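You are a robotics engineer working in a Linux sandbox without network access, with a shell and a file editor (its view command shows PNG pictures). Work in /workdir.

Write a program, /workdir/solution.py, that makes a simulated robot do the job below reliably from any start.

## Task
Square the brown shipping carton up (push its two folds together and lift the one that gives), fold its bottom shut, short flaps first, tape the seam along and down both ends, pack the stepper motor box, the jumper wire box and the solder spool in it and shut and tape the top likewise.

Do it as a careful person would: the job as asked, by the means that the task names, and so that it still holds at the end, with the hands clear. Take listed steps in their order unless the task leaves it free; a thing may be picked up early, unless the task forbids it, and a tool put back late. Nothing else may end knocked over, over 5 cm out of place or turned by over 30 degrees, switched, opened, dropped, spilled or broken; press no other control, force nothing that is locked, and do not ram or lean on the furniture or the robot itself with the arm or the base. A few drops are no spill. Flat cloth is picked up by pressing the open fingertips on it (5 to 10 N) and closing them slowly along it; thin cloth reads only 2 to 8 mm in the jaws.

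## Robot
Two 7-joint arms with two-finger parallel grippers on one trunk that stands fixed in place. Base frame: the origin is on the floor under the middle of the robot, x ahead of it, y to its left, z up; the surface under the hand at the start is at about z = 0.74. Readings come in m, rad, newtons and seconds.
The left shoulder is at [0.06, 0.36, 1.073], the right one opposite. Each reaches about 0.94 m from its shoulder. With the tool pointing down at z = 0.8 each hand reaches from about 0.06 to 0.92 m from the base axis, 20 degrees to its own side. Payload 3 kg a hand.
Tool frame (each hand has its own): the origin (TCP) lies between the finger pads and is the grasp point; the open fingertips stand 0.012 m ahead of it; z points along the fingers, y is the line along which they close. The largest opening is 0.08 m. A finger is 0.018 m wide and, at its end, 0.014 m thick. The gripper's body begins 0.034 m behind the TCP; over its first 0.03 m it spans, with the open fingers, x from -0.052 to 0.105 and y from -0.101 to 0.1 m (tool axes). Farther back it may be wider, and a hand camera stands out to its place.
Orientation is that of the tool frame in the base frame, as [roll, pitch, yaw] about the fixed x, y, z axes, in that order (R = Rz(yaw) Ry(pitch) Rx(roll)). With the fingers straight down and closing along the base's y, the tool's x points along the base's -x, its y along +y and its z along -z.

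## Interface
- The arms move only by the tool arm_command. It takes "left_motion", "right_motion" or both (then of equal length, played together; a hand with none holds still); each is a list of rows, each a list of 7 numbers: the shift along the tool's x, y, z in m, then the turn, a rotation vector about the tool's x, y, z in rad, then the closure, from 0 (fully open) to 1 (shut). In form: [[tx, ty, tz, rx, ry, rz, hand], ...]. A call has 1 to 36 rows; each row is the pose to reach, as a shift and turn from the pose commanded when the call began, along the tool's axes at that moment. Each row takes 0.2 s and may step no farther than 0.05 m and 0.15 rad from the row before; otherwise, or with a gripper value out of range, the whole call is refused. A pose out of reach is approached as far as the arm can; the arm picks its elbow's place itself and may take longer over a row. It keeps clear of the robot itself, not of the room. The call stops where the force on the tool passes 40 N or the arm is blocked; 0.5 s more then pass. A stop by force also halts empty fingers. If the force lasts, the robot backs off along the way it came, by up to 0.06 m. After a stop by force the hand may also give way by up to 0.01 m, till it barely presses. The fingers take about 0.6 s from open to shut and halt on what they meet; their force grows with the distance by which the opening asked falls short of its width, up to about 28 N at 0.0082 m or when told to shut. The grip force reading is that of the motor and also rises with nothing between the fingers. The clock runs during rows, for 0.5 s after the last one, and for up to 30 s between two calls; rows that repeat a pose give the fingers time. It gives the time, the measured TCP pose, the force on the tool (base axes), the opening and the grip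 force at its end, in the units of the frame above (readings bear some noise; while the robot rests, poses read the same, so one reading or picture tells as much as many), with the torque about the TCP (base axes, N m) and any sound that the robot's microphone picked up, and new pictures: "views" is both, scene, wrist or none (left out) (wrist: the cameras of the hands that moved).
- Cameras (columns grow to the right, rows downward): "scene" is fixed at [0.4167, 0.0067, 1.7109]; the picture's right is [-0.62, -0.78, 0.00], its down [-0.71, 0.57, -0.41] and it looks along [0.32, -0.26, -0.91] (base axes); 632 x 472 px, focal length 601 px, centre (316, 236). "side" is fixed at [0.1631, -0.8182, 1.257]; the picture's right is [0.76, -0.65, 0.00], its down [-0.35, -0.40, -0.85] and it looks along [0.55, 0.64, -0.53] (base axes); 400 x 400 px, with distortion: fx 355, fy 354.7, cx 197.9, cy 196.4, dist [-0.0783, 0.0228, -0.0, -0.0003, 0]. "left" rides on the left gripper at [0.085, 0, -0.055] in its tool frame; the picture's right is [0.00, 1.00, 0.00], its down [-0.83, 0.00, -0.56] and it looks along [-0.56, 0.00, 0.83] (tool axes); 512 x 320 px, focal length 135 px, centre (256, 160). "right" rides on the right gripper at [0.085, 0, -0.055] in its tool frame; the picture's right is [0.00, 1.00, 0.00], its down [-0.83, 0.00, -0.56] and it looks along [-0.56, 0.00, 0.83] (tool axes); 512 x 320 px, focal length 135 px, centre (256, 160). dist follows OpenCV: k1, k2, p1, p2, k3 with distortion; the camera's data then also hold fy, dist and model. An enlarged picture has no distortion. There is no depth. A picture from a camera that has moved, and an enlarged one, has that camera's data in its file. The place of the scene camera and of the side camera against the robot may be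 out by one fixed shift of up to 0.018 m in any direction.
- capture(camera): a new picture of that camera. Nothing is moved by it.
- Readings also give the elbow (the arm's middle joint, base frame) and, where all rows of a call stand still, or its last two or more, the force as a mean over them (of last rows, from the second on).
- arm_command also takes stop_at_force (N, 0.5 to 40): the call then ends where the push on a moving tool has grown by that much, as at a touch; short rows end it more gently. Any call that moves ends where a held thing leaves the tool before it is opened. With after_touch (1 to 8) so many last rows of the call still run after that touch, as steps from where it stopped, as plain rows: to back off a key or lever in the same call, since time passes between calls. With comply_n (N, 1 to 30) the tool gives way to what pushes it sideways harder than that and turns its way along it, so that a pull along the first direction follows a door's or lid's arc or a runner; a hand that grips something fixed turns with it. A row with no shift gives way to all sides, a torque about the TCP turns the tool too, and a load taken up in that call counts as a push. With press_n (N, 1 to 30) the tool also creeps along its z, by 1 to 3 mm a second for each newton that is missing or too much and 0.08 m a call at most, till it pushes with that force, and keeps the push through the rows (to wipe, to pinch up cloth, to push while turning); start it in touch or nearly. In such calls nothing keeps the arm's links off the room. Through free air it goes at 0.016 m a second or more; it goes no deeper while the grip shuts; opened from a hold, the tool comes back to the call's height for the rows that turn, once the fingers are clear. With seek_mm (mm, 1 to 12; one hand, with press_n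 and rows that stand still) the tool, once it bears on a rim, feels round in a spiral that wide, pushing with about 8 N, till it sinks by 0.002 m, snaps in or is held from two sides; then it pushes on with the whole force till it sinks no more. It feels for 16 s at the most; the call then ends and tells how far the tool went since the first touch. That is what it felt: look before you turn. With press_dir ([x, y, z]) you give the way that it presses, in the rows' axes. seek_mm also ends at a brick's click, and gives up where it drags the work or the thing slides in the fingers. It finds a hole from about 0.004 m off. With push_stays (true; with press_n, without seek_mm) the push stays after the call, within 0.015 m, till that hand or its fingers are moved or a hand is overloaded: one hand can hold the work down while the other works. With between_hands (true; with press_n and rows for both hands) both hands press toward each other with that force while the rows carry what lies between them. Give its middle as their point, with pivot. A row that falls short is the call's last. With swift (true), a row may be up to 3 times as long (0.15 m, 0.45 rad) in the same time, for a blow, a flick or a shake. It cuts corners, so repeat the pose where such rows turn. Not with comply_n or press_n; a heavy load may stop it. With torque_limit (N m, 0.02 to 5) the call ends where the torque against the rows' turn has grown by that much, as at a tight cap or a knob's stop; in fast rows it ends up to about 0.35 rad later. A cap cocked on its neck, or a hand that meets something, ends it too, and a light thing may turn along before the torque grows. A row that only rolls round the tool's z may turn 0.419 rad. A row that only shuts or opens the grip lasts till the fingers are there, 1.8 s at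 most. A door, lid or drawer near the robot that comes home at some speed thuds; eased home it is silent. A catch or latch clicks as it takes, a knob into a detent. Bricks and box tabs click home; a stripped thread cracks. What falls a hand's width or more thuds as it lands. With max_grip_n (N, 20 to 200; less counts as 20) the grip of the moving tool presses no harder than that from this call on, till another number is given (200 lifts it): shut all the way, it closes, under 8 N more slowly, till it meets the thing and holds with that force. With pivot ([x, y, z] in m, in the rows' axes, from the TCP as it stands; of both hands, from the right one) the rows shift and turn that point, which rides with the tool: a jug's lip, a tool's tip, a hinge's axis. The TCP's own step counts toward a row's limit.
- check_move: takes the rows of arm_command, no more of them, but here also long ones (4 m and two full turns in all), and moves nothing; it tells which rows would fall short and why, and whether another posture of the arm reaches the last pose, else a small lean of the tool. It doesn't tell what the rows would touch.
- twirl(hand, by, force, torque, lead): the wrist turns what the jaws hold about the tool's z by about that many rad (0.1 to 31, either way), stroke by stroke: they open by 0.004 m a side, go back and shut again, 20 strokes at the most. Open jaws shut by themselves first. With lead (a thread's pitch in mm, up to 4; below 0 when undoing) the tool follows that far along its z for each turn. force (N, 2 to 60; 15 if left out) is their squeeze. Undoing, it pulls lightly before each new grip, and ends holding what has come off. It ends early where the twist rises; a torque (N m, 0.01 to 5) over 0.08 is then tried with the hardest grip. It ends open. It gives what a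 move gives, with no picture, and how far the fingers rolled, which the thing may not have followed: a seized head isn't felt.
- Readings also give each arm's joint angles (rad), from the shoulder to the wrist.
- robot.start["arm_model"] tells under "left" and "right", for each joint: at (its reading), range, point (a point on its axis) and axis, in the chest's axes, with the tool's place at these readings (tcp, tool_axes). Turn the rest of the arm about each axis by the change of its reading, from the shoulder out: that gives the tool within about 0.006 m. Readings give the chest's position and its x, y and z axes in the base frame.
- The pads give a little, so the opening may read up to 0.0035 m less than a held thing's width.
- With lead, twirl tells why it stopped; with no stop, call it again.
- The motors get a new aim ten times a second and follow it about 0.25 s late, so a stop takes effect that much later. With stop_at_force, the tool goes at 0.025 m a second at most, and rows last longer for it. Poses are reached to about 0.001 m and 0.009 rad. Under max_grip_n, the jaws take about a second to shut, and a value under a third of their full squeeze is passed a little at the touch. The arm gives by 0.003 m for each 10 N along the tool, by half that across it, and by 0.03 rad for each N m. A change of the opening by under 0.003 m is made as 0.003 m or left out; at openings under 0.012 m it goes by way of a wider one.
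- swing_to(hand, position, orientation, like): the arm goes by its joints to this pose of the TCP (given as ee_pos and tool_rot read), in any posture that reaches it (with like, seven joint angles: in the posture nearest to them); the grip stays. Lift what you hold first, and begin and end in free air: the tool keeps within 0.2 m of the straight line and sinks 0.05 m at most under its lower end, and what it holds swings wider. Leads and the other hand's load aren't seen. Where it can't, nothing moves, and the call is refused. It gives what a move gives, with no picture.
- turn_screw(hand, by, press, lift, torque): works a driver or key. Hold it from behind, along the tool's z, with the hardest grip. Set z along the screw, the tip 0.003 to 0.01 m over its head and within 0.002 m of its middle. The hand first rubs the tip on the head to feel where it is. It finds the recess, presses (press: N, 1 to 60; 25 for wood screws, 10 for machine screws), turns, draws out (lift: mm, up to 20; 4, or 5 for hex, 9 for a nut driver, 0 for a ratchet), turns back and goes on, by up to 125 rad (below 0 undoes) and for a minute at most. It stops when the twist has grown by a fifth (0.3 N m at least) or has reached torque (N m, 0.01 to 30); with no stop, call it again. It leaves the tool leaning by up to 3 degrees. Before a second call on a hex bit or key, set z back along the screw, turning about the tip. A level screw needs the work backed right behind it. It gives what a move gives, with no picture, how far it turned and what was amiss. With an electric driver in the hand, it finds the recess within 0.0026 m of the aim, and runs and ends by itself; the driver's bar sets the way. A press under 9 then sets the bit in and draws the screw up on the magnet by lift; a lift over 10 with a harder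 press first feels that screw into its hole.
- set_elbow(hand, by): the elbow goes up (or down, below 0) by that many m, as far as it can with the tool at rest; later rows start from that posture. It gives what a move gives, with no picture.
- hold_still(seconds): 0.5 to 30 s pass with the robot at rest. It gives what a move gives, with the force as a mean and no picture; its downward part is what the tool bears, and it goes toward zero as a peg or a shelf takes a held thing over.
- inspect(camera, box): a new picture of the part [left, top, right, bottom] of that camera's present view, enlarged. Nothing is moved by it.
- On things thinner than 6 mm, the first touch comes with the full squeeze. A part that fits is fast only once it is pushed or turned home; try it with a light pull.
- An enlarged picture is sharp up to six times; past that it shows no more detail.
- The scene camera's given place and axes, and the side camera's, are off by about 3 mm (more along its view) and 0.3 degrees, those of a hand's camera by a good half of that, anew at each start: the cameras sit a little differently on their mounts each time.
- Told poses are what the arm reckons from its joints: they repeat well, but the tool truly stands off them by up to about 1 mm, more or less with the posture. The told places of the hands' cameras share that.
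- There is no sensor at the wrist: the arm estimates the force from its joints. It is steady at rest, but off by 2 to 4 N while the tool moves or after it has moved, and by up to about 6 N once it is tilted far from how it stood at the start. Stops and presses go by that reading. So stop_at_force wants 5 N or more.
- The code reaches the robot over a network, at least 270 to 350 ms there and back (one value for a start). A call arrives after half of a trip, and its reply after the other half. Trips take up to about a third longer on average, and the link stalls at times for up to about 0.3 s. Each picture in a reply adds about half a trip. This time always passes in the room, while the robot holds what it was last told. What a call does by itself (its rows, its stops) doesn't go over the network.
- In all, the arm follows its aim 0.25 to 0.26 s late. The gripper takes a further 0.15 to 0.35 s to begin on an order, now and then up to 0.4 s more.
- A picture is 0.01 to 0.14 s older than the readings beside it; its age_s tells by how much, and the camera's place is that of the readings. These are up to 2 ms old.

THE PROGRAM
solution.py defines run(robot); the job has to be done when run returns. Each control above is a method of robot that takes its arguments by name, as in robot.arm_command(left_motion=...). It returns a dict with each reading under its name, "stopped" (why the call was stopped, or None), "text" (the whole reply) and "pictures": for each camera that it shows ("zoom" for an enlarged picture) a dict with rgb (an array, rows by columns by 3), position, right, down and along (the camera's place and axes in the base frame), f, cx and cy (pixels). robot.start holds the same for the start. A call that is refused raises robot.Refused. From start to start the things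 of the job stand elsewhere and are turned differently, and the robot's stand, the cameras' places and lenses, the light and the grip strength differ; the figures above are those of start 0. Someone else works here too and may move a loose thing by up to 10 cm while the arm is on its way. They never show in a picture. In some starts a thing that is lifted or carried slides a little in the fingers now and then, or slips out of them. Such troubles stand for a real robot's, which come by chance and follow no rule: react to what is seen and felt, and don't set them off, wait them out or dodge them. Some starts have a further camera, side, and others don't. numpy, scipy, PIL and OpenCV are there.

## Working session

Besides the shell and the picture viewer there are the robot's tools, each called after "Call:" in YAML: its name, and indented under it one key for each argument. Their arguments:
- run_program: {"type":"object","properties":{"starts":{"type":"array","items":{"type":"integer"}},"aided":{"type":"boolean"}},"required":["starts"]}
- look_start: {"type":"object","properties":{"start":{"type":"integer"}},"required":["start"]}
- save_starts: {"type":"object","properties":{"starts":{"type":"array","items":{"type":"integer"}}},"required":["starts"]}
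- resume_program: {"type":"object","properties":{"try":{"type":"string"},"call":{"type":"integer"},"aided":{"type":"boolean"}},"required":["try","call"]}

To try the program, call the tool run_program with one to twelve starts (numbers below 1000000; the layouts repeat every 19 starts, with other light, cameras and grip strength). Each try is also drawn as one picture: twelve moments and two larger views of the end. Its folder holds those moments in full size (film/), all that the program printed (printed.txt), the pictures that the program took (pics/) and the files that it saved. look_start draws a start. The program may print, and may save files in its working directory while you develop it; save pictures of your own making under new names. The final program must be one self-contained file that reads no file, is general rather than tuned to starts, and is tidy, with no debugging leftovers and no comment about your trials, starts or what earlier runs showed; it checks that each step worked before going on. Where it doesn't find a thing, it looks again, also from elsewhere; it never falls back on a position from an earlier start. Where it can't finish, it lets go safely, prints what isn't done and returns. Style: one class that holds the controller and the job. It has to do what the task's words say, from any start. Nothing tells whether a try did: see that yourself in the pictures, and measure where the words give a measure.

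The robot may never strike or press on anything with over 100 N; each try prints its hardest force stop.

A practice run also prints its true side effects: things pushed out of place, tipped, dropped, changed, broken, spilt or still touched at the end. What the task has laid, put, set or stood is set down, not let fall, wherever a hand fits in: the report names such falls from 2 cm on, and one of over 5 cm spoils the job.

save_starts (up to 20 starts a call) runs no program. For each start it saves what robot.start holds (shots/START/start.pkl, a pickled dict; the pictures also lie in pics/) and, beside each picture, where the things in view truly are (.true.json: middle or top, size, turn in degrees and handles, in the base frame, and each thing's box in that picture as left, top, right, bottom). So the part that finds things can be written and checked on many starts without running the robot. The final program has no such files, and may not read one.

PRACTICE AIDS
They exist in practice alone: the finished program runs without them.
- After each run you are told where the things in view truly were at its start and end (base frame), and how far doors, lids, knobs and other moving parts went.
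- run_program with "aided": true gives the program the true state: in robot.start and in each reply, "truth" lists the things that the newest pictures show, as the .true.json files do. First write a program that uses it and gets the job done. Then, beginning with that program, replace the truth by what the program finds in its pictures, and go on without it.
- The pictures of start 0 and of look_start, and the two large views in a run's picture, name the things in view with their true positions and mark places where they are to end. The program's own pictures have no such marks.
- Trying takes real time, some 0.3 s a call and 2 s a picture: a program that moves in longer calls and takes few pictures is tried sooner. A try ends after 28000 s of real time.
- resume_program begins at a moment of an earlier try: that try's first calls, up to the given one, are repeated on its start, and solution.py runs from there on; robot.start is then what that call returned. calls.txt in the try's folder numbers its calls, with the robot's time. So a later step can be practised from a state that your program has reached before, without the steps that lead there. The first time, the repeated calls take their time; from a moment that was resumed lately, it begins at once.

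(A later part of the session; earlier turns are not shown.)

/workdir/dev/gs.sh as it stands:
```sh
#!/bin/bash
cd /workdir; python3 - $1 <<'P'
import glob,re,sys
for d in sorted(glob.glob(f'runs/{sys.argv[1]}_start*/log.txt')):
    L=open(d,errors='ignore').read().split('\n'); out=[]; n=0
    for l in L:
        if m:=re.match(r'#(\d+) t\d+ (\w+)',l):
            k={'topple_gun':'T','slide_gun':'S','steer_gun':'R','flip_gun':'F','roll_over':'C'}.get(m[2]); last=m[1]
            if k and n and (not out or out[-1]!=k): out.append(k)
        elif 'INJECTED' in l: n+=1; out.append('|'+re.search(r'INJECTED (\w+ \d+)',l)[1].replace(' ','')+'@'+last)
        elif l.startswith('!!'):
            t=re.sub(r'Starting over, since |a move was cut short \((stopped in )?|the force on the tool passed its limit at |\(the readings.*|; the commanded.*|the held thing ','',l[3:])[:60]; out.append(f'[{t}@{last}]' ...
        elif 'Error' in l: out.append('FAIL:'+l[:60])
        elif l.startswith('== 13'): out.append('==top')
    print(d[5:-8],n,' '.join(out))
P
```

Call:
run_program:
  starts: [1,4,8,9,11,12,14,15]
  aided: true

```text
start 1: the program ran to its end; ended at 590 s after 350 calls; force stops 0; side effects: none; picture: runs/119_start1/film.png
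truly, at the start (base frame, m): stepper motor box middle [0.751, -0.094, 0.764], turned 139.0 degrees; brown shipping carton inside top [0.529, -0.103, 0.818], turned 160.0 degrees; jumper wire box middle [0.696, 0.024, 0.755], turned 73.0 degrees; solder spool middle [0.505, 0.133, 0.755], turned -120.0 degrees; brown shipping carton left top flap middle [0.518, -0.237, 0.748], turned to 0.0 degrees (shut 90.0, open 0.0); brown shipping carton front top flap middle [0.484, -0.229, 0.742], turned to 0.0 degrees (shut 90.0, open 0.0); brown shipping carton left wall middle [0.547, -0.157, 0.748], turned to 2.0 degrees (shut 90.0, open 0.0); brown shipping carton back top flap middle [0.343, -0.178, 0.751], turned to 0.0 degrees (shut 90.0, open 0.0); brown shipping carton back bottom flap middle [0.402, -0.011, 0.751], turned to 0.0 degrees (shut 90.0, open 0.0); brown shipping carton front bottom flap middle [0.543, -0.061, 0.742], turned to 0.0 degrees (shut 90.0, open 0.0); brown shipping carton right top flap middle [0.311, -0.163, 0.744], turned to -0.0 degrees (shut 90.0, open 0.0); brown shipping carton left bottom flap middle [0.575, -0.077, 0.748], turned to 0.0 degrees (shut 90.0, open 0.0); brown shipping carton back wall middle [0.372, -0.095, 0.751], turned to 178.0 degrees (shut 90.0, open 0.0); red tape gun middle [0.636, -0.584, 0.769], turned 12.0 degrees; purple resistor block middle [0.612, 0.468, 0.765], turned -90.0 degrees; brown shipping carton right bottom flap middle [0.368, -0.003, 0.744], turned to -0.0 degrees (shut 90.0, open 0.0)
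truly, at the end (base frame, m): brown shipping carton middle [0.575, 0.039, 0.866], turned -155.0 degrees; stepper motor box middle [0.739, 0.069, 0.764], turned 135.0 degrees; brown shipping carton inside top [0.608, -0.031, 0.911], turned -155.0 degrees; jumper wire box middle [0.777, 0.2, 0.755], turned 89.0 degrees; solder spool middle [0.681, 0.21, 0.755], turned -60.0 degrees; brown shipping carton back bottom flap middle [0.621, -0.068, 0.917], turned to 90.3 degrees (shut 90.0, open 0.0); brown shipping carton left bottom flap middle [0.673, 0.0, 0.911], turned to 93.4 degrees (shut 90.0, open 0.0); brown shipping carton back wall middle [0.637, -0.102, 0.866], turned to 91.6 degrees (shut 90.0, open 0.0); brown shipping carton front bottom flap middle [0.592, 0.004, 0.917], turned to 90.4 degrees (shut 90.0, open 0.0); brown shipping carton right bottom flap middle [0.54, -0.064, 0.91], turned to 94.5 degrees (shut 90.0, open 0.0); brown shipping carton left wall middle [0.707, 0.016, 0.866], turned to 88.4 degrees (shut 90.0, open 0.0); brown shipping carton right wall middle [0.505, -0.08, 0.866], turned to 88.4 degrees (shut 90.0, open 0.0); brown shipping carton back top flap middle [0.637, -0.102, 0.778], turned to 1.0 degrees (shut 90.0, open 0.0); brown shipping carton left top flap middle [0.707, 0.016, 0.782], turned to 0.1 degrees (shut 90.0, open 0.0); leaflet middle [0.918, -0.207, 0.873], turned -91.0 degrees; brown shipping carton right top flap middle [0.505, -0.079, 0.782], turned to -0.1 degrees (shut 90.0, open 0.0)
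truly, parts that move: brown shipping carton left top flap turns from 90 (shut) to 0 (open) degrees: 0 at the start, 0 to 0.1 on the way, 0.1 at the end; brown shipping carton front top flap turns from 90 (shut) to 0 (open) degrees: 0 at the start, -0.2 to 1.5 on the way, -0 at the end; brown shipping carton left wall turns from 90 (shut) to 0 (open) degrees: 2 at the start, 2 to 130.7 on the way, 88.4 at the end; brown shipping carton back top flap turns from 90 (shut) to 0 (open) degrees: 0 at the start, 0 to 2.2 on the way, 1 at the end; brown shipping carton back bottom flap turns from 90 (shut) to 0 (open) degrees: 0 at the start, 0 to 90.4 on the way, 90.3 at the end; brown shipping carton front bottom flap turns from 90 (shut) to 0 (open) degrees: 0 at the start, 0 to 90.4 on the way, 90.4 at the end; brown shipping carton right top flap turns from 90 (shut) to 0 (open) degrees: -0 at the start, -0.1 to -0 on the way, -0.1 at the end; brown shipping carton left bottom flap turns from 90 (shut) to 0 (open) degrees: 0 at the start, 0 to 156.8 on the way, 93.4 at the end

start 4: the program ran to its end; ended at 2644 s after 1513 calls; force stops 0; side effects: none; picture: runs/119_start4/film.png
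truly, at the start (base frame, m): stepper motor box middle [0.614, -0.011, 0.764], turned 23.0 degrees; brown shipping carton inside top [0.509, -0.232, 0.818], turned -142.0 degrees; jumper wire box middle [0.736, -0.026, 0.755], turned 52.0 degrees; solder spool middle [0.616, 0.077, 0.755], turned -127.0 degrees; brown shipping carton front top flap middle [0.592, -0.337, 0.742], turned to 0.0 degrees (shut 90.0, open 0.0); brown shipping carton left top flap middle [0.617, -0.312, 0.748], turned to 0.0 degrees (shut 90.0, open 0.0); brown shipping carton back top flap middle [0.474, -0.43, 0.751], turned to 0.0 degrees (shut 90.0, open 0.0); brown shipping carton left wall middle [0.564, -0.245, 0.748], turned to 2.0 degrees (shut 90.0, open 0.0); brown shipping carton back wall middle [0.419, -0.36, 0.751], turned to 178.0 degrees (shut 90.0, open 0.0); brown shipping carton left bottom flap middle [0.512, -0.179, 0.748], turned to 0.0 degrees (shut 90.0, open 0.0); brown shipping carton front bottom flap middle [0.482, -0.197, 0.742], turned to 0.0 degrees (shut 90.0, open 0.0); brown shipping carton back bottom flap middle [0.364, -0.29, 0.751], turned to 0.0 degrees (shut 90.0, open 0.0); brown shipping carton right bottom flap middle [0.339, -0.315, 0.744], turned to -0.0 degrees (shut 90.0, open 0.0); red tape gun middle [0.663, -0.665, 0.769], turned 20.0 degrees; purple resistor block middle [0.612, 0.418, 0.765], turned -90.0 degrees; leaflet middle [0.936, -0.28, 0.873], turned -90.0 degrees
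truly, at the end (base frame, m): brown shipping carton middle [0.552, 0.032, 0.792], turned 22.0 degrees; stepper motor box middle [0.598, -0.064, 0.797], turned 23.0 degrees; brown shipping carton inside top [0.581, -0.039, 0.748], turned 22.0 degrees; jumper wire box middle [0.584, -0.03, 0.758], turned -158.0 degrees; solder spool middle [0.575, -0.01, 0.788], turned -125.0 degrees; red tape gun middle [0.521, -0.345, 0.769], turned 174.0 degrees; brown shipping carton front top flap middle [0.567, -0.003, 0.843], turned to 90.4 degrees (shut 90.0, open 0.0); purple resistor block middle [0.612, 0.418, 0.765], turned -90.0 degrees; brown shipping carton left top flap middle [0.515, -0.065, 0.837], turned to 93.1 degrees (shut 90.0, open 0.0); brown shipping carton right top flap middle [0.653, -0.011, 0.835], turned to 96.5 degrees (shut 90.0, open 0.0); transistor block middle [0.612, 0.47, 0.766], turned -90.0 degrees; blue resistor block middle [0.682, 0.418, 0.765], turned -90.0 degrees; brown shipping carton back top flap middle [0.601, -0.072, 0.843], turned to 90.3 degrees (shut 90.0, open 0.0); brown shipping carton front bottom flap middle [0.567, -0.003, 0.742], turned to 90.0 degrees (shut 90.0, open 0.0); brown shipping carton left wall middle [0.481, -0.081, 0.792], turned to 87.8 degrees (shut 90.0, open 0.0); block holder middle [0.647, 0.47, 0.748], turned -90.0 degrees
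truly, parts that move: brown shipping carton front top flap turns from 90 (shut) to 0 (open) degrees: 0 at the start, -110.6 to 90.4 on the way, 90.4 at the end; brown shipping carton left top flap turns from 90 (shut) to 0 (open) degrees: 0 at the start, 0 to 156.5 on the way, 93.1 at the end; brown shipping carton back top flap turns from 90 (shut) to 0 (open) degrees: 0 at the start, -110.2 to 90.5 on the way, 90.3 at the end; brown shipping carton left wall turns from 90 (shut) to 0 (open) degrees: 2 at the start, 2 to 131.2 on the way, 87.8 at the end; brown shipping carton back wall turns from 90 (shut) to 0 (open) degrees: 178 at the start, 48.8 to 178 on the way, 92.2 at the end; brown shipping carton left bottom flap turns from 90 (shut) to 0 (open) degrees: 0 at the start, -0.1 to 153.1 on the way, 89.7 at the end; brown shipping carton front bottom flap turns from 90 (shut) to 0 (open) degrees: 0 at the start, 0 to 90.4 on the way, 90 at the end; brown shipping carton back bottom flap turns from 90 (shut) to 0 (open) degrees: 0 at the start, 0 to 90.7 on the way, 90 at the end

start 8: the program ran to its end; ended at 1544 s after 854 calls; force stops 0; side effects: none; picture: runs/119_start8/film.png
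truly, at the start (base frame, m): stepper motor box middle [0.733, 0.19, 0.764], turned -74.0 degrees; brown shipping carton inside top [0.601, -0.167, 0.818], turned -118.0 degrees; jumper wire box middle [0.817, 0.081, 0.755], turned 177.0 degrees; solder spool middle [0.699, -0.011, 0.755], turned -34.0 degrees; brown shipping carton back bottom flap middle [0.491, -0.278, 0.751], turned to 0.0 degrees (shut 90.0, open 0.0); brown shipping carton right bottom flap middle [0.478, -0.311, 0.744], turned to -0.0 degrees (shut 90.0, open 0.0); brown shipping carton back wall middle [0.569, -0.32, 0.751], turned to 178.0 degrees (shut 90.0, open 0.0); purple resistor block middle [0.662, 0.418, 0.765], turned -90.0 degrees; brown shipping carton right wall middle [0.552, -0.352, 0.744], turned to 2.0 degrees (shut 90.0, open 0.0); brown shipping carton front bottom flap middle [0.562, -0.146, 0.742], turned to 0.0 degrees (shut 90.0, open 0.0); brown shipping carton left bottom flap middle [0.582, -0.117, 0.748], turned to 0.0 degrees (shut 90.0, open 0.0); transistor block middle [0.662, 0.47, 0.766], turned -90.0 degrees; blue resistor block middle [0.732, 0.418, 0.765], turned -90.0 degrees; brown shipping carton back top flap middle [0.647, -0.362, 0.751], turned to 0.0 degrees (shut 90.0, open 0.0); brown shipping carton left wall middle [0.657, -0.157, 0.748], turned to 2.0 degrees (shut 90.0, open 0.0); brown shipping carton right top flap middle [0.627, -0.392, 0.744], turned to -0.0 degrees (shut 90.0, open 0.0)
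truly, at the end (base frame, m): brown shipping carton middle [0.548, 0.027, 0.792], turned 22.0 degrees; stepper motor box middle [0.591, -0.072, 0.797], turned -157.0 degrees; brown shipping carton inside top [0.577, -0.044, 0.748], turned 22.0 degrees; jumper wire box middle [0.578, -0.039, 0.758], turned -157.0 degrees; solder spool middle [0.569, -0.017, 0.788], turned -6.0 degrees; brown shipping carton left top flap middle [0.511, -0.07, 0.836], turned to 94.3 degrees (shut 90.0, open 0.0); brown shipping carton front top flap middle [0.562, -0.009, 0.843], turned to 90.4 degrees (shut 90.0, open 0.0); brown shipping carton back top flap middle [0.597, -0.078, 0.843], turned to 90.3 degrees (shut 90.0, open 0.0); brown shipping carton left wall middle [0.476, -0.085, 0.792], turned to 87.4 degrees (shut 90.0, open 0.0); red tape gun middle [0.578, -0.511, 0.769], turned 5.0 degrees; brown shipping carton back wall middle [0.611, -0.113, 0.792], turned to 92.6 degrees (shut 90.0, open 0.0); purple resistor block middle [0.662, 0.418, 0.765], turned -90.0 degrees; brown shipping carton right top flap middle [0.649, -0.017, 0.836], turned to 95.2 degrees (shut 90.0, open 0.0); brown shipping carton left bottom flap middle [0.511, -0.07, 0.745], turned to 89.7 degrees (shut 90.0, open 0.0); transistor block middle [0.662, 0.47, 0.766], turned -90.0 degrees; brown shipping carton front bottom flap middle [0.562, -0.009, 0.742], turned to 90.0 degrees (shut 90.0, open 0.0)
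truly, parts that move: brown shipping carton back bottom flap turns from 90 (shut) to 0 (open) degrees: 0 at the start, 0 to 90.4 on the way, 90 at the end; brown shipping carton right bottom flap turns from 90 (shut) to 0 (open) degrees: -0 at the start, -0 to 164.4 on the way, 94.3 at the end; brown shipping carton back wall turns from 90 (shut) to 0 (open) degrees: 178 at the start, 47.7 to 178 on the way, 92.6 at the end; brown shipping carton right wall turns from 90 (shut) to 0 (open) degrees: 2 at the start, 2 to 132.3 on the way, 87.4 at the end; brown shipping carton front bottom flap turns from 90 (shut) to 0 (open) degrees: 0 at the start, 0 to 90.4 on the way, 90 at the end; brown shipping carton left bottom flap turns from 90 (shut) to 0 (open) degrees: 0 at the start, 0 to 153.6 on the way, 89.7 at the end; brown shipping carton back top flap turns from 90 (shut) to 0 (open) degrees: 0 at the start, -110 to 90.5 on the way, 90.3 at the end; brown shipping carton left wall turns from 90 (shut) to 0 (open) degrees: 2 at the start, 2 to 132.3 on the way, 87.4 at the end

start 9: the program ran to its end; ended at 1714 s after 965 calls; force stops 0; side effects: none; picture: runs/119_start9/film.png
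truly, at the start (base frame, m): brown shipping carton middle [0.544, -0.069, 0.742], turned -89.0 degrees; stepper motor box middle [0.504, 0.195, 0.764], turned 74.0 degrees; brown shipping carton inside top [0.499, -0.07, 0.818], turned -89.0 degrees; jumper wire box middle [0.735, 0.135, 0.755], turned -169.0 degrees; solder spool middle [0.588, 0.158, 0.755], turned 106.0 degrees; brown shipping carton back wall middle [0.547, -0.219, 0.751], turned to 178.0 degrees (shut 90.0, open 0.0); brown shipping carton back top flap middle [0.635, -0.218, 0.751], turned to 0.0 degrees (shut 90.0, open 0.0); brown shipping carton back bottom flap middle [0.458, -0.221, 0.751], turned to 0.0 degrees (shut 90.0, open 0.0); brown shipping carton front top flap middle [0.633, -0.068, 0.742], turned to 0.0 degrees (shut 90.0, open 0.0); brown shipping carton left wall middle [0.543, -0.034, 0.748], turned to 2.0 degrees (shut 90.0, open 0.0); brown shipping carton left top flap middle [0.628, -0.033, 0.748], turned to 0.0 degrees (shut 90.0, open 0.0); brown shipping carton front bottom flap middle [0.455, -0.071, 0.742], turned to 0.0 degrees (shut 90.0, open 0.0); brown shipping carton left bottom flap middle [0.458, -0.036, 0.748], turned to 0.0 degrees (shut 90.0, open 0.0); red tape gun middle [0.589, -0.45, 0.769], turned 11.0 degrees; leaflet middle [0.902, -0.071, 0.873], turned -86.0 degrees
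truly, at the end (base frame, m): brown shipping carton middle [0.548, 0.032, 0.792], turned 23.0 degrees; stepper motor box middle [0.589, -0.062, 0.797], turned 113.0 degrees; brown shipping carton inside top [0.578, -0.039, 0.748], turned 23.0 degrees; jumper wire box middle [0.575, -0.03, 0.758], turned -157.0 degrees; solder spool middle [0.566, -0.007, 0.788], turned 60.0 degrees; brown shipping carton left top flap middle [0.512, -0.066, 0.836], turned to 94.5 degrees (shut 90.0, open 0.0); brown shipping carton front top flap middle [0.563, -0.004, 0.843], turned to 90.5 degrees (shut 90.0, open 0.0); brown shipping carton back top flap middle [0.597, -0.073, 0.843], turned to 90.3 degrees (shut 90.0, open 0.0); brown shipping carton left wall middle [0.477, -0.082, 0.792], turned to 88.4 degrees (shut 90.0, open 0.0); red tape gun middle [0.594, -0.478, 0.769], turned 5.0 degrees; brown shipping carton back wall middle [0.612, -0.109, 0.792], turned to 91.6 degrees (shut 90.0, open 0.0); brown shipping carton right top flap middle [0.648, -0.011, 0.836], turned to 94.6 degrees (shut 90.0, open 0.0); brown shipping carton left bottom flap middle [0.512, -0.066, 0.746], turned to 90.5 degrees (shut 90.0, open 0.0); brown shipping carton front bottom flap middle [0.563, -0.004, 0.742], turned to 90.0 degrees (shut 90.0, open 0.0); brown shipping carton right wall middle [0.683, 0.005, 0.792], turned to 88.4 degrees (shut 90.0, open 0.0); brown shipping carton back bottom flap middle [0.597, -0.073, 0.742], turned to 90.0 degrees (shut 90.0, open 0.0)
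truly, parts that move: brown shipping carton back wall turns from 90 (shut) to 0 (open) degrees: 178 at the start, 49.3 to 178 on the way, 91.6 at the end; brown shipping carton back top flap turns from 90 (shut) to 0 (open) degrees: 0 at the start, -109.8 to 90.5 on the way, 90.3 at the end; brown shipping carton back bottom flap turns from 90 (shut) to 0 (open) degrees: 0 at the start, 0 to 90.5 on the way, 90 at the end; brown shipping carton front top flap turns from 90 (shut) to 0 (open) degrees: 0 at the start, -110.1 to 90.5 on the way, 90.5 at the end; brown shipping carton left wall turns from 90 (shut) to 0 (open) degrees: 2 at the start, 2 to 130.7 on the way, 88.4 at the end; brown shipping carton left top flap turns from 90 (shut) to 0 (open) degrees: 0 at the start, 0 to 158.7 on the way, 94.5 at the end; brown shipping carton front bottom flap turns from 90 (shut) to 0 (open) degrees: 0 at the start, 0 to 90.5 on the way, 90 at the end; brown shipping carton left bottom flap turns from 90 (shut) to 0 (open) degrees: 0 at the start, 0 to 157.1 on the way, 90.5 at the end

start 11: the program ran to its end; ended at 573 s after 345 calls; force stops 0; side effects: spares gun on the floor; picture: runs/119_start11/film.png
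truly, at the start (base frame, m): stepper motor box middle [0.608, 0.18, 0.764], turned -20.0 degrees; brown shipping carton inside top [0.755, -0.093, 0.818], turned -169.0 degrees; jumper wire box middle [0.584, 0.08, 0.755], turned -69.0 degrees; solder spool middle [0.774, 0.15, 0.755], turned -118.0 degrees; brown shipping carton back wall middle [0.616, -0.164, 0.751], turned to 178.0 degrees (shut 90.0, open 0.0); brown shipping carton back top flap middle [0.632, -0.252, 0.751], turned to 0.0 degrees (shut 90.0, open 0.0); brown shipping carton back bottom flap middle [0.6, -0.077, 0.751], turned to 0.0 degrees (shut 90.0, open 0.0); brown shipping carton right bottom flap middle [0.566, -0.087, 0.744], turned to -0.0 degrees (shut 90.0, open 0.0); brown shipping carton front top flap middle [0.78, -0.224, 0.742], turned to 0.0 degrees (shut 90.0, open 0.0); brown shipping carton left wall middle [0.798, -0.13, 0.748], turned to 2.0 degrees (shut 90.0, open 0.0); brown shipping carton front bottom flap middle [0.747, -0.049, 0.742], turned to 0.0 degrees (shut 90.0, open 0.0); brown shipping carton left top flap middle [0.814, -0.214, 0.748], turned to 0.0 degrees (shut 90.0, open 0.0); brown shipping carton left bottom flap middle [0.783, -0.047, 0.748], turned to 0.0 degrees (shut 90.0, open 0.0); red tape gun middle [0.706, -0.508, 0.769], turned 8.0 degrees; purple resistor block middle [0.712, 0.518, 0.765], turned -90.0 degrees
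truly, at the end (base frame, m): brown shipping carton middle [0.571, 0.038, 0.866], turned -152.0 degrees; stepper motor box middle [0.76, 0.08, 0.764], turned 60.0 degrees; brown shipping carton inside top [0.606, -0.03, 0.911], turned -152.0 degrees; jumper wire box middle [0.72, 0.21, 0.755], turned -75.0 degrees; solder spool middle [0.821, 0.21, 0.755], turned -103.0 degrees; brown shipping carton back bottom flap middle [0.62, -0.066, 0.917], turned to 90.3 degrees (shut 90.0, open 0.0); brown shipping carton left bottom flap middle [0.669, 0.005, 0.91], turned to 94.9 degrees (shut 90.0, open 0.0); brown shipping carton back wall middle [0.638, -0.1, 0.866], turned to 92.1 degrees (shut 90.0, open 0.0); brown shipping carton front bottom flap middle [0.588, 0.004, 0.917], turned to 90.5 degrees (shut 90.0, open 0.0); brown shipping carton right bottom flap middle [0.539, -0.067, 0.908], turned to 98.1 degrees (shut 90.0, open 0.0); brown shipping carton left wall middle [0.703, 0.021, 0.866], turned to 87.9 degrees (shut 90.0, open 0.0); brown shipping carton right wall middle [0.505, -0.083, 0.866], turned to 87.9 degrees (shut 90.0, open 0.0); brown shipping carton back top flap middle [0.637, -0.099, 0.778], turned to 1.2 degrees (shut 90.0, open 0.0); brown shipping carton left top flap middle [0.703, 0.021, 0.782], turned to 0.0 degrees (shut 90.0, open 0.0); brown shipping carton right top flap middle [0.505, -0.083, 0.782], turned to -0.1 degrees (shut 90.0, open 0.0); brown shipping carton front top flap middle [0.571, 0.037, 0.778], turned to 1.4 degrees (shut 90.0, open 0.0)
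truly, parts that move: brown shipping carton back wall turns from 90 (shut) to 0 (open) degrees: 178 at the start, 48.9 to 178 on the way, 92.1 at the end; brown shipping carton back top flap turns from 90 (shut) to 0 (open) degrees: 0 at the start, 0 to 2 on the way, 1.2 at the end; brown shipping carton back bottom flap turns from 90 (shut) to 0 (open) degrees: 0 at the start, 0 to 90.4 on the way, 90.3 at the end; brown shipping carton right bottom flap turns from 90 (shut) to 0 (open) degrees: -0 at the start, -0 to 164.9 on the way, 98.1 at the end; brown shipping carton front top flap turns from 90 (shut) to 0 (open) degrees: 0 at the start, 0 to 2 on the way, 1.4 at the end; brown shipping carton left wall turns from 90 (shut) to 0 (open) degrees: 2 at the start, 2 to 131.1 on the way, 87.9 at the end; brown shipping carton front bottom flap turns from 90 (shut) to 0 (open) degrees: 0 at the start, 0 to 90.5 on the way, 90.5 at the end; brown shipping carton left top flap turns from 90 (shut) to 0 (open) degrees: 0 at the start, 0 to 0 on the way, 0 at the end

start 12: the program ran to its end; ended at 1700 s after 943 calls; force stops 1, the hardest at 40 N; side effects: none; picture: runs/119_start12/film.png
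truly, at the start (base frame, m): stepper motor box middle [0.558, -0.126, 0.764], turned -50.0 degrees; brown shipping carton inside top [0.625, -0.247, 0.818], turned -155.0 degrees; jumper wire box middle [0.604, 0.088, 0.755], turned -10.0 degrees; solder spool middle [0.702, -0.045, 0.755], turned 175.0 degrees; brown shipping carton back top flap middle [0.544, -0.431, 0.751], turned to 0.0 degrees (shut 90.0, open 0.0); brown shipping carton back wall middle [0.507, -0.35, 0.751], turned to 178.0 degrees (shut 90.0, open 0.0); brown shipping carton front top flap middle [0.681, -0.368, 0.742], turned to 0.0 degrees (shut 90.0, open 0.0); brown shipping carton left top flap middle [0.711, -0.35, 0.748], turned to 0.0 degrees (shut 90.0, open 0.0); brown shipping carton left wall middle [0.676, -0.273, 0.748], turned to 2.0 degrees (shut 90.0, open 0.0); brown shipping carton back bottom flap middle [0.47, -0.27, 0.751], turned to 0.0 degrees (shut 90.0, open 0.0); brown shipping carton right bottom flap middle [0.44, -0.288, 0.744], turned to -0.0 degrees (shut 90.0, open 0.0); brown shipping carton front bottom flap middle [0.607, -0.207, 0.742], turned to 0.0 degrees (shut 90.0, open 0.0); brown shipping carton left bottom flap middle [0.64, -0.196, 0.748], turned to 0.0 degrees (shut 90.0, open 0.0); red tape gun middle [0.611, -0.648, 0.769], turned -11.0 degrees; leaflet middle [0.926, -0.257, 0.873], turned -93.0 degrees; purple resistor block middle [0.662, 0.368, 0.765], turned -90.0 degrees
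truly, at the end (base frame, m): brown shipping carton middle [0.55, 0.031, 0.792], turned 22.0 degrees; stepper motor box middle [0.592, -0.065, 0.797], turned -67.0 degrees; brown shipping carton inside top [0.579, -0.04, 0.748], turned 22.0 degrees; jumper wire box middle [0.578, -0.032, 0.758], turned 22.0 degrees; solder spool middle [0.569, -0.01, 0.788], turned -104.0 degrees; brown shipping carton left top flap middle [0.512, -0.066, 0.837], turned to 93.9 degrees (shut 90.0, open 0.0); brown shipping carton front top flap middle [0.564, -0.004, 0.843], turned to 90.5 degrees (shut 90.0, open 0.0); red tape gun middle [0.578, -0.474, 0.769], turned 5.0 degrees; brown shipping carton back top flap middle [0.597, -0.074, 0.843], turned to 90.3 degrees (shut 90.0, open 0.0); brown shipping carton left wall middle [0.477, -0.081, 0.792], turned to 88.5 degrees (shut 90.0, open 0.0); purple resistor block middle [0.662, 0.368, 0.765], turned -90.0 degrees; brown shipping carton back wall middle [0.611, -0.11, 0.792], turned to 91.5 degrees (shut 90.0, open 0.0); brown shipping carton right top flap middle [0.649, -0.012, 0.836], turned to 94.9 degrees (shut 90.0, open 0.0); transistor block middle [0.662, 0.42, 0.766], turned -90.0 degrees; brown shipping carton left bottom flap middle [0.512, -0.066, 0.746], turned to 90.1 degrees (shut 90.0, open 0.0); blue resistor block middle [0.732, 0.368, 0.765], turned -90.0 degrees
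truly, parts that move: brown shipping carton back top flap turns from 90 (shut) to 0 (open) degrees: 0 at the start, -109.4 to 90.5 on the way, 90.3 at the end; brown shipping carton back wall turns from 90 (shut) to 0 (open) degrees: 178 at the start, 49.2 to 178 on the way, 91.5 at the end; brown shipping carton front top flap turns from 90 (shut) to 0 (open) degrees: 0 at the start, -110.2 to 90.5 on the way, 90.5 at the end; brown shipping carton left top flap turns from 90 (shut) to 0 (open) degrees: 0 at the start, 0 to 157.7 on the way, 93.9 at the end; brown shipping carton left wall turns from 90 (shut) to 0 (open) degrees: 2 at the start, 2 to 130.8 on the way, 88.5 at the end; brown shipping carton back bottom flap turns from 90 (shut) to 0 (open) degrees: 0 at the start, 0 to 90.4 on the way, 90 at the end; brown shipping carton right bottom flap turns from 90 (shut) to 0 (open) degrees: -0 at the start, -0 to 157.9 on the way, 90.9 at the end; brown shipping carton front bottom flap turns from 90 (shut) to 0 (open) degrees: 0 at the start, 0 to 90.4 on the way, 90 at the end

start 14: the program ran to its end; ended at 1409 s after 766 calls; force stops 0; side effects: none; picture: runs/119_start14/film.png
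truly, at the start (base frame, m): brown shipping carton middle [0.579, -0.296, 0.742], turned -138.0 degrees; stepper motor box middle [0.578, -0.057, 0.764], turned 132.0 degrees; brown shipping carton inside top [0.549, -0.263, 0.818], turned -138.0 degrees; jumper wire box middle [0.704, 0.034, 0.755], turned -46.0 degrees; solder spool middle [0.488, -0.085, 0.755], turned -142.0 degrees; brown shipping carton back wall middle [0.467, -0.396, 0.751], turned to 178.0 degrees (shut 90.0, open 0.0); brown shipping carton back top flap middle [0.526, -0.462, 0.751], turned to 0.0 degrees (shut 90.0, open 0.0); brown shipping carton front top flap middle [0.638, -0.363, 0.742], turned to 0.0 degrees (shut 90.0, open 0.0); brown shipping carton left wall middle [0.605, -0.273, 0.748], turned to 2.0 degrees (shut 90.0, open 0.0); brown shipping carton back bottom flap middle [0.408, -0.329, 0.751], turned to 0.0 degrees (shut 90.0, open 0.0); brown shipping carton left top flap middle [0.662, -0.336, 0.748], turned to 0.0 degrees (shut 90.0, open 0.0); brown shipping carton right bottom flap middle [0.384, -0.355, 0.744], turned to -0.0 degrees (shut 90.0, open 0.0); brown shipping carton front bottom flap middle [0.52, -0.23, 0.742], turned to 0.0 degrees (shut 90.0, open 0.0); brown shipping carton left bottom flap middle [0.549, -0.209, 0.748], turned to 0.0 degrees (shut 90.0, open 0.0); red tape gun middle [0.64, -0.638, 0.769], turned 27.0 degrees
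truly, at the end (base frame, m): brown shipping carton middle [0.552, 0.035, 0.792], turned 21.0 degrees; stepper motor box middle [0.594, -0.055, 0.797], turned 111.0 degrees; brown shipping carton inside top [0.58, -0.036, 0.748], turned 21.0 degrees; jumper wire box middle [0.582, -0.023, 0.758], turned 22.0 degrees; solder spool middle [0.571, 0.0, 0.788], turned -111.0 degrees; brown shipping carton front top flap middle [0.566, 0.0, 0.843], turned to 90.4 degrees (shut 90.0, open 0.0); brown shipping carton left top flap middle [0.514, -0.061, 0.837], turned to 92.9 degrees (shut 90.0, open 0.0); purple resistor block middle [0.612, 0.368, 0.765], turned -90.0 degrees; red tape gun middle [0.581, -0.484, 0.769], turned 5.0 degrees; brown shipping carton back top flap middle [0.6, -0.07, 0.843], turned to 90.3 degrees (shut 90.0, open 0.0); brown shipping carton left wall middle [0.479, -0.076, 0.792], turned to 87.5 degrees (shut 90.0, open 0.0); transistor block middle [0.612, 0.42, 0.766], turned -90.0 degrees; brown shipping carton back wall middle [0.614, -0.106, 0.792], turned to 92.5 degrees (shut 90.0, open 0.0); blue resistor block middle [0.682, 0.368, 0.765], turned -90.0 degrees; brown shipping carton right top flap middle [0.652, -0.01, 0.834], turned to 97.2 degrees (shut 90.0, open 0.0); block holder middle [0.647, 0.42, 0.748], turned -90.0 degrees
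truly, parts that move: brown shipping carton back wall turns from 90 (shut) to 0 (open) degrees: 178 at the start, 48.2 to 178 on the way, 92.5 at the end; brown shipping carton back top flap turns from 90 (shut) to 0 (open) degrees: 0 at the start, -110.4 to 90.5 on the way, 90.3 at the end; brown shipping carton front top flap turns from 90 (shut) to 0 (open) degrees: 0 at the start, -110.1 to 90.4 on the way, 90.4 at the end; brown shipping carton left wall turns from 90 (shut) to 0 (open) degrees: 2 at the start, 2 to 131.8 on the way, 87.5 at the end; brown shipping carton back bottom flap turns from 90 (shut) to 0 (open) degrees: 0 at the start, 0 to 90.4 on the way, 90 at the end; brown shipping carton left top flap turns from 90 (shut) to 0 (open) degrees: 0 at the start, 0 to 156 on the way, 92.9 at the end; brown shipping carton right bottom flap turns from 90 (shut) to 0 (open) degrees: -0 at the start, -0 to 160.7 on the way, 92.5 at the end; brown shipping carton front bottom flap turns from 90 (shut) to 0 (open) degrees: 0 at the start, 0 to 90.4 on the way, 90 at the end

start 15: the program ran to its end; ended at 1458 s after 836 calls; force stops 0; side effects: none; picture: runs/119_start15/film.png
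truly, at the start (base frame, m): brown shipping carton middle [0.542, -0.204, 0.742], turned -74.0 degrees; stepper motor box middle [0.635, 0.158, 0.764], turned -79.0 degrees; brown shipping carton inside top [0.499, -0.216, 0.818], turned -74.0 degrees; jumper wire box middle [0.645, 0.017, 0.755], turned -30.0 degrees; solder spool middle [0.536, 0.077, 0.755], turned 81.0 degrees; brown shipping carton back bottom flap middle [0.497, -0.372, 0.751], turned to 0.0 degrees (shut 90.0, open 0.0); brown shipping carton back wall middle [0.583, -0.348, 0.751], turned to 178.0 degrees (shut 90.0, open 0.0); brown shipping carton back top flap middle [0.668, -0.324, 0.751], turned to 0.0 degrees (shut 90.0, open 0.0); brown shipping carton front bottom flap middle [0.457, -0.227, 0.742], turned to 0.0 degrees (shut 90.0, open 0.0); brown shipping carton left bottom flap middle [0.451, -0.193, 0.748], turned to 0.0 degrees (shut 90.0, open 0.0); brown shipping carton left wall middle [0.533, -0.17, 0.748], turned to 2.0 degrees (shut 90.0, open 0.0); brown shipping carton front top flap middle [0.628, -0.18, 0.742], turned to 0.0 degrees (shut 90.0, open 0.0); brown shipping carton left top flap middle [0.614, -0.147, 0.748], turned to 0.0 degrees (shut 90.0, open 0.0); red tape gun middle [0.66, -0.563, 0.769], turned -13.0 degrees; purple resistor block middle [0.612, 0.468, 0.765], turned -90.0 degrees; blue resistor block middle [0.682, 0.468, 0.765], turned -90.0 degrees
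truly, at the end (base frame, m): brown shipping carton middle [0.55, 0.033, 0.792], turned 23.0 degrees; stepper motor box middle [0.595, -0.06, 0.797], turned -157.0 degrees; brown shipping carton inside top [0.58, -0.037, 0.748], turned 23.0 degrees; jumper wire box middle [0.581, -0.026, 0.758], turned 22.0 degrees; solder spool middle [0.571, -0.004, 0.788], turned -17.0 degrees; brown shipping carton front top flap middle [0.565, -0.002, 0.843], turned to 90.4 degrees (shut 90.0, open 0.0); brown shipping carton left top flap middle [0.515, -0.064, 0.836], turned to 94.7 degrees (shut 90.0, open 0.0); red tape gun middle [0.561, -0.484, 0.769], turned 5.0 degrees; brown shipping carton left wall middle [0.48, -0.08, 0.792], turned to 87.4 degrees (shut 90.0, open 0.0); brown shipping carton back top flap middle [0.601, -0.07, 0.843], turned to 90.3 degrees (shut 90.0, open 0.0); brown shipping carton back wall middle [0.616, -0.106, 0.792], turned to 92.6 degrees (shut 90.0, open 0.0); brown shipping carton right top flap middle [0.652, -0.009, 0.835], turned to 95.9 degrees (shut 90.0, open 0.0); purple resistor block middle [0.612, 0.468, 0.765], turned -90.0 degrees; brown shipping carton left bottom flap middle [0.515, -0.064, 0.745], turned to 89.7 degrees (shut 90.0, open 0.0); brown shipping carton front bottom flap middle [0.565, -0.002, 0.742], turned to 90.0 degrees (shut 90.0, open 0.0); transistor block middle [0.612, 0.52, 0.766], turned -90.0 degrees
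truly, parts that move: brown shipping carton back bottom flap turns from 90 (shut) to 0 (open) degrees: 0 at the start, 0 to 90.5 on the way, 90 at the end; brown shipping carton back wall turns from 90 (shut) to 0 (open) degrees: 178 at the start, 49 to 178 on the way, 92.6 at the end; brown shipping carton back top flap turns from 90 (shut) to 0 (open) degrees: 0 at the start, -110.3 to 90.5 on the way, 90.3 at the end; brown shipping carton front bottom flap turns from 90 (shut) to 0 (open) degrees: 0 at the start, 0 to 90.5 on the way, 90 at the end; brown shipping carton left bottom flap turns from 90 (shut) to 0 (open) degrees: 0 at the start, -0.1 to 154.7 on the way, 89.7 at the end; brown shipping carton left wall turns from 90 (shut) to 0 (open) degrees: 2 at the start, 2 to 131 on the way, 87.4 at the end; brown shipping carton front top flap turns from 90 (shut) to 0 (open) degrees: 0 at the start, -110.3 to 90.4 on the way, 90.4 at the end; brown shipping carton left top flap turns from 90 (shut) to 0 (open) degrees: 0 at the start, 0 to 159 on the way, 94.7 at the end
solution.py:144: RuntimeWarning: invalid value encountered in sqrt
  elbow = shoulder + way * along + unit(raised - way * (way @ raised)[..., None]) * np.sqrt(UPPER_ARM ** 2 - along ** 2)
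```

```bash
cd /workdir; dev/gs.sh 119; grep -h -A3 "INJECTED" runs/119_start*/log.txt | grep -c . ; for s in 1 11; do grep -B2 -A0 "INJECTED" runs/119_start$s/log.txt | cut -c1-250; done
```

```text
119_start1 1 |put2@313 FAIL:    raise LookupError(f'the {what} is not to be seen') FAIL:LookupError: the tape gun is not to be seen
119_start11 1 |put1@315 FAIL:    raise LookupError(f'the {what} is not to be seen') FAIL:LookupError: the tape gun is not to be seen
119_start12 4 |put3@296 T R |put4@368 C T R C [the thing is no longer in the fingers.@516] ==top [row 15 (right hand): left the tool@622] S F [row 1 (right hand): 40 N @666] F R [row 23 (right hand): left the tool@737] S R |put7@824 T R |put6@896 T R
119_start14 4 |put5@296 T R |put5@368 S R C ==top |put6@647 T R |put6@719 T R
119_start15 4 [the jumper wire box has been moved.@29] |put7@311 S F |put7@395 S F C ==top |put7@676 T R |put1@748 S R
119_start4 4 [the solder spool has been moved.@50] |put2@393 T S R |put7@480 S F C ==top |put1@794 T R |put5@881 S T FAIL:    raise RuntimeError('it failed again and again') FAIL:RuntimeError: it failed again and again T
119_start8 4 [row 7 (right hand): left the tool@322] |put7@359 S F |put8@431 S R C ==top [row 5 (right hand): left the tool@652] |put1@733 T R |put1@806 T R
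119_start9 4 [row 4 (left hand): left the tool@69] [row 9 (left hand): left the tool@109] |put1@317 T R |put4@389 S F [row 9 (right hand): left the tool@435] F C ==top [row 14 (right hand): left the tool@626] S F [row 10 (right hand): left the tool@671] F R |put7@783 T R [row 24 (right hand): left the tool@851] T R |put3@917 T R
129
#313 t543 put_gun_back |r e[12,-83,0] F[2,2,0]
   PEEK 315 G bbf:90 btf:1 bw:92 fbf:90 ftf:-0 lbf:93 ltf:0 lw:88 rbf:94 rtf:-0 rw:88 c inside:[0.609, -0.031, 0.911] y-155.0
!! Starting over, since a move was cut short (INJECTED put 2: the held thing left the tool).
#315 t532 put_gun_back |r e[-3,-44,0] F[-1,-1,0] heard: thud, thud, thud
   PEEK 317 G bbf:90 btf:1 bw:92 fbf:90 lbf:95 ltf:0 lw:88 rbf:98 rw:88 c inside:[0.607, -0.03, 0.911] y-152.0
!! Starting over, since a move was cut short (INJECTED put 1: the held thing left the tool).
```

```bash
cd /workdir; awk '/INJECTED put 5/{f=1} f' runs/119_start4/log.txt | grep -v go_home | head -50 | cut -c1-180; tail -3 runs/119_start1/log.txt | cut -c1-300; grep -B6 -A3 "40 N" runs/119_start12/log.txt | cut -c1-200 | head -14; grep -B8 -A2 "no longer in the fingers" runs/119_start12/log.txt | cut -c1-200
```

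```text
!! Starting over, since a move was cut short (INJECTED put 5: the held thing left the tool).
#884 t1418 back_off |l e[-1,0,-6] F[0,1,0] |r e[-3,0,-2] F[0,2,-3]
   m890 meas slr q93 (0.586,-0.038,23,-2,87,88) d1 standing err(2,0,0.6) T bw:92 ltf:93 rtf:96
   m892 meas sr q0 (0.930,-0.439,-265,270,23,0) d341 tape gun err(440,-268,-78.8) tilt0 dz0
#893 t1433 locate |r e[0,0,0] F[-2,2,-1]
   s894 scene q83 (0.488,-0.201,174,0,0,0) tape gun err(-1,-1,-0.1)
   s895 right q71 (0.492,-0.198,174,0,0,0) tape gun err(4,2,-0.1)
   m897 meas sr q80 (0.488,-0.200,174,0,0,0) d1 tape gun err(-1,0,-0.3)
   m899 meas sr q80 (0.489,-0.200,174,0,0,0) d1 tape gun err(1,-0,-0.2)
#900 t1446 reach_in |l e[0,0,0] F[1,1,0] |r e[0,0,0] F[-1,1,-1]
   m901 conf r q88 (0.486,-0.197,174,0,0,0) d4 tape gun err(-3,2,-0.2)
#902 t1450 slide_gun |r e[2,0,2] F[0,1,6]
#903 t1454 slide_gun |r e[0,-1,-1] F[-1,0,-3]
   m909 meas slr q97 (0.587,-0.037,23,-2,93,104) d1 standing err(3,1,0.6) T bw:92 ltf:93 rtf:96
   m911 meas sr q64 (0.502,-0.340,181,270,23,0) d24 tape gun err(11,-16,6.9) tilt0 dz0
#912 t1467 topple_gun |r e[0,-1,0] F[-2,2,-1]
   m913 conf r q63 (0.519,-0.344,181,270,23,0) d17 tape gun err(29,-20,6.9) tilt0 dz0
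#914 t1470 topple_gun |r e[0,0,-1] F[-1,1,-1]
#915 t1475 topple_gun |r e[0,0,-1] F[-1,1,-1] gap0.0
#916 t1481 topple_gun |r e[0,-1,0] F[-3,3,0] gap0.0
#917 t1483 release |r e[0,0,0] F[-3,2,0]
#918 t1486 topple_gun |r e[1,0,0] F[-2,1,-1]
   m923 meas slr q97 (0.587,-0.037,23,-2,104,106) d0 standing err(3,1,0.7) T bw:92 ltf:93 rtf:96
   m925 meas sr q85 (0.485,-0.352,174,0,0,0) d164 tape gun err(-3,0,0.0)
   m927 meas sr q64 (0.502,-0.341,181,270,23,0) d20 tape gun err(12,-17,7.0) tilt0 dz0
#928 t1500 topple_gun |r e[0,0,0] F[-2,0,0]
   m929 conf r q63 (0.519,-0.345,181,270,23,0) d18 tape gun err(29,-21,7.0) tilt0 dz0
#930 t1503 topple_gun |r e[0,0,0] F[-2,1,0]
#931 t1507 topple_gun |r e[0,0,0] F[-2,1,0] gap0.0
#932 t1514 topple_gun |r e[0,-1,0] F[-2,2,-1] gap0.0
#933 t1516 release |r e[0,-1,0] F[-2,2,-1]
#934 t1519 topple_gun |r e[0,0,0] F[-1,1,-1]
   m939 meas slr q97 (0.587,-0.038,23,-2,90,89) d0 standing err(3,0,0.5) T bw:92 ltf:93 rtf:96
   m941 meas sr q85 (0.486,-0.352,174,0,0,0) d164 tape gun err(-3,1,-0.3)
   m943 meas sr q63 (0.503,-0.341,181,270,23,0) d20 tape gun err(13,-18,6.8) tilt0 dz0
#944 t1532 topple_gun |r e[0,0,0] F[-2,2,0]
   m945 conf r q63 (0.519,-0.345,181,270,23,0) d16 tape gun err(28,-21,6.9) tilt0 dz0
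#946 t1534 topple_gun |r e[1,0,0] F[-2,1,-1]
#947 t1539 topple_gun |r e[1,0,0] F[-2,0,-1] gap0.0
#948 t1546 topple_gun |r e[0,0,0] F[-2,1,-1] gap0.0
#949 t1548 release |r e[0,-1,0] F[-2,2,-1]
#950 t1551 topple_gun |r e[0,0,0] F[-1,1,0]
   m955 meas slr q97 (0.587,-0.038,22,-3,88,89) d0 standing err(3,0,0.4) T bw:92 ltf:93 rtf:96
   m957 meas sr q85 (0.485,-0.352,174,0,0,0) d164 tape gun err(-3,0,0.0)
   m959 meas sr q63 (0.502,-0.341,181,270,23,0) d20 tape gun err(12,-18,7.5) tilt0 dz0
#960 t1565 topple_gun |r e[0,0,0] F[-2,1,0]
   m961 conf r q64 (0.518,-0.345,181,270,23,0) d16 tape gun err(28,-21,7.5) tilt0 dz0
#962 t1568 topple_gun |r e[0,0,0] F[-2,1,-1]
#963 t1573 topple_gun |r e[0,0,0] F[-2,1,-1] gap0.0
#964 t1579 topple_gun |r e[0,0,1] F[-4,2,-1] gap0.0
LookupError: the tape gun is not to be seen

   PEEK 350 IG bbf:90 btf:1 bw:92 fbf:90 lbf:93 ltf:0 lw:88 rbf:94 rtf:-0 rw:88 stepper :[0.739, 0.069, 0.764] y135.0 c inside:[0.608, -0.031, 0.911] y-155.0 jumper w:[0.777, 0.2, 0.755] y89.0 solder s:[0.681, 0.21, 0.755] y-60.0
#658 t1140 go_home |r e[0,-1,0] F[-1,0,-1]
   m661 meas slr q94 (0.578,-0.039,22,-1,97,46) d1 standing err(-0,0,-0.1) T btf:46 bw:92 ftf:46 ltf:94 rtf:95
   m663 meas sr q82 (0.603,-0.463,-20,180,0,0) d8 tape gun err(0,0,0.2) tilt176 dz6
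#664 t1146 flip_gun |r e[1,0,0] F[-2,1,0]
   m665 conf r q86 (0.604,-0.459,-20,180,0,0) d4 tape gun err(-1,0,0.5) tilt174 dz7
#666 t1149 flip_gun |r e[1,0,0] F[-1,1,0]
!! Starting over, since a move was cut short (stopped in row 1 (right hand): the force on the tool passed its limit at 40 N (the readings are from after the stop); the commanded pose is now the measur
#667 t1152 flip_gun |r e[0,0,0] F[-2,0,0] stopped in row 1 (right hand): the force on the tool passed its limit at 40 N (the readings are from after the stop); the commanded pose is 
#668 t1155 back_off |l e[0,0,0] F[1,-1,1] |r e[0,0,0] F[-1,-1,-2]
#669 t1157 go_home |r e[0,0,0] F[-1,0,-2]
#670 t1158 go_home |r e[1,0,0] F[-1,1,-2]
#505 t884 go_home |l e[0,-1,1] F[1,-1,0]
#506 t885 go_home |r e[1,0,0] F[-1,1,0]
   m509 meas slr q89 (0.579,-0.038,22,0,-0,-55) d0 standing err(0,1,0.9) T btf:-56 bw:92 ftf:-56 lbf:91
   m511 meas sl q67 (0.682,0.200,-225) d2 solder s err(-0,1,0.0)
   m513 meas sl q86 (0.772,0.070,-120) d2 stepper  err(1,0,0.1)
#514 t894 reach_in |l e[1,0,1] F[0,-1,1] |r e[1,0,-1] F[0,0,1]
   m515 take l q84 (0.681,0.200,-225) d1 solder s err(-1,1,0.0)
#516 t897 take_item |l e[0,0,0] F[-1,0,1]
!! Starting over, since the thing is no longer in the fingers.
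#517 t902 seize |l e[0,0,0] F[-1,0,1]
#518 t906 back_off |l e[0,0,0] F[-1,-2,1] |r e[0,0,0] F[0,0,0]
```

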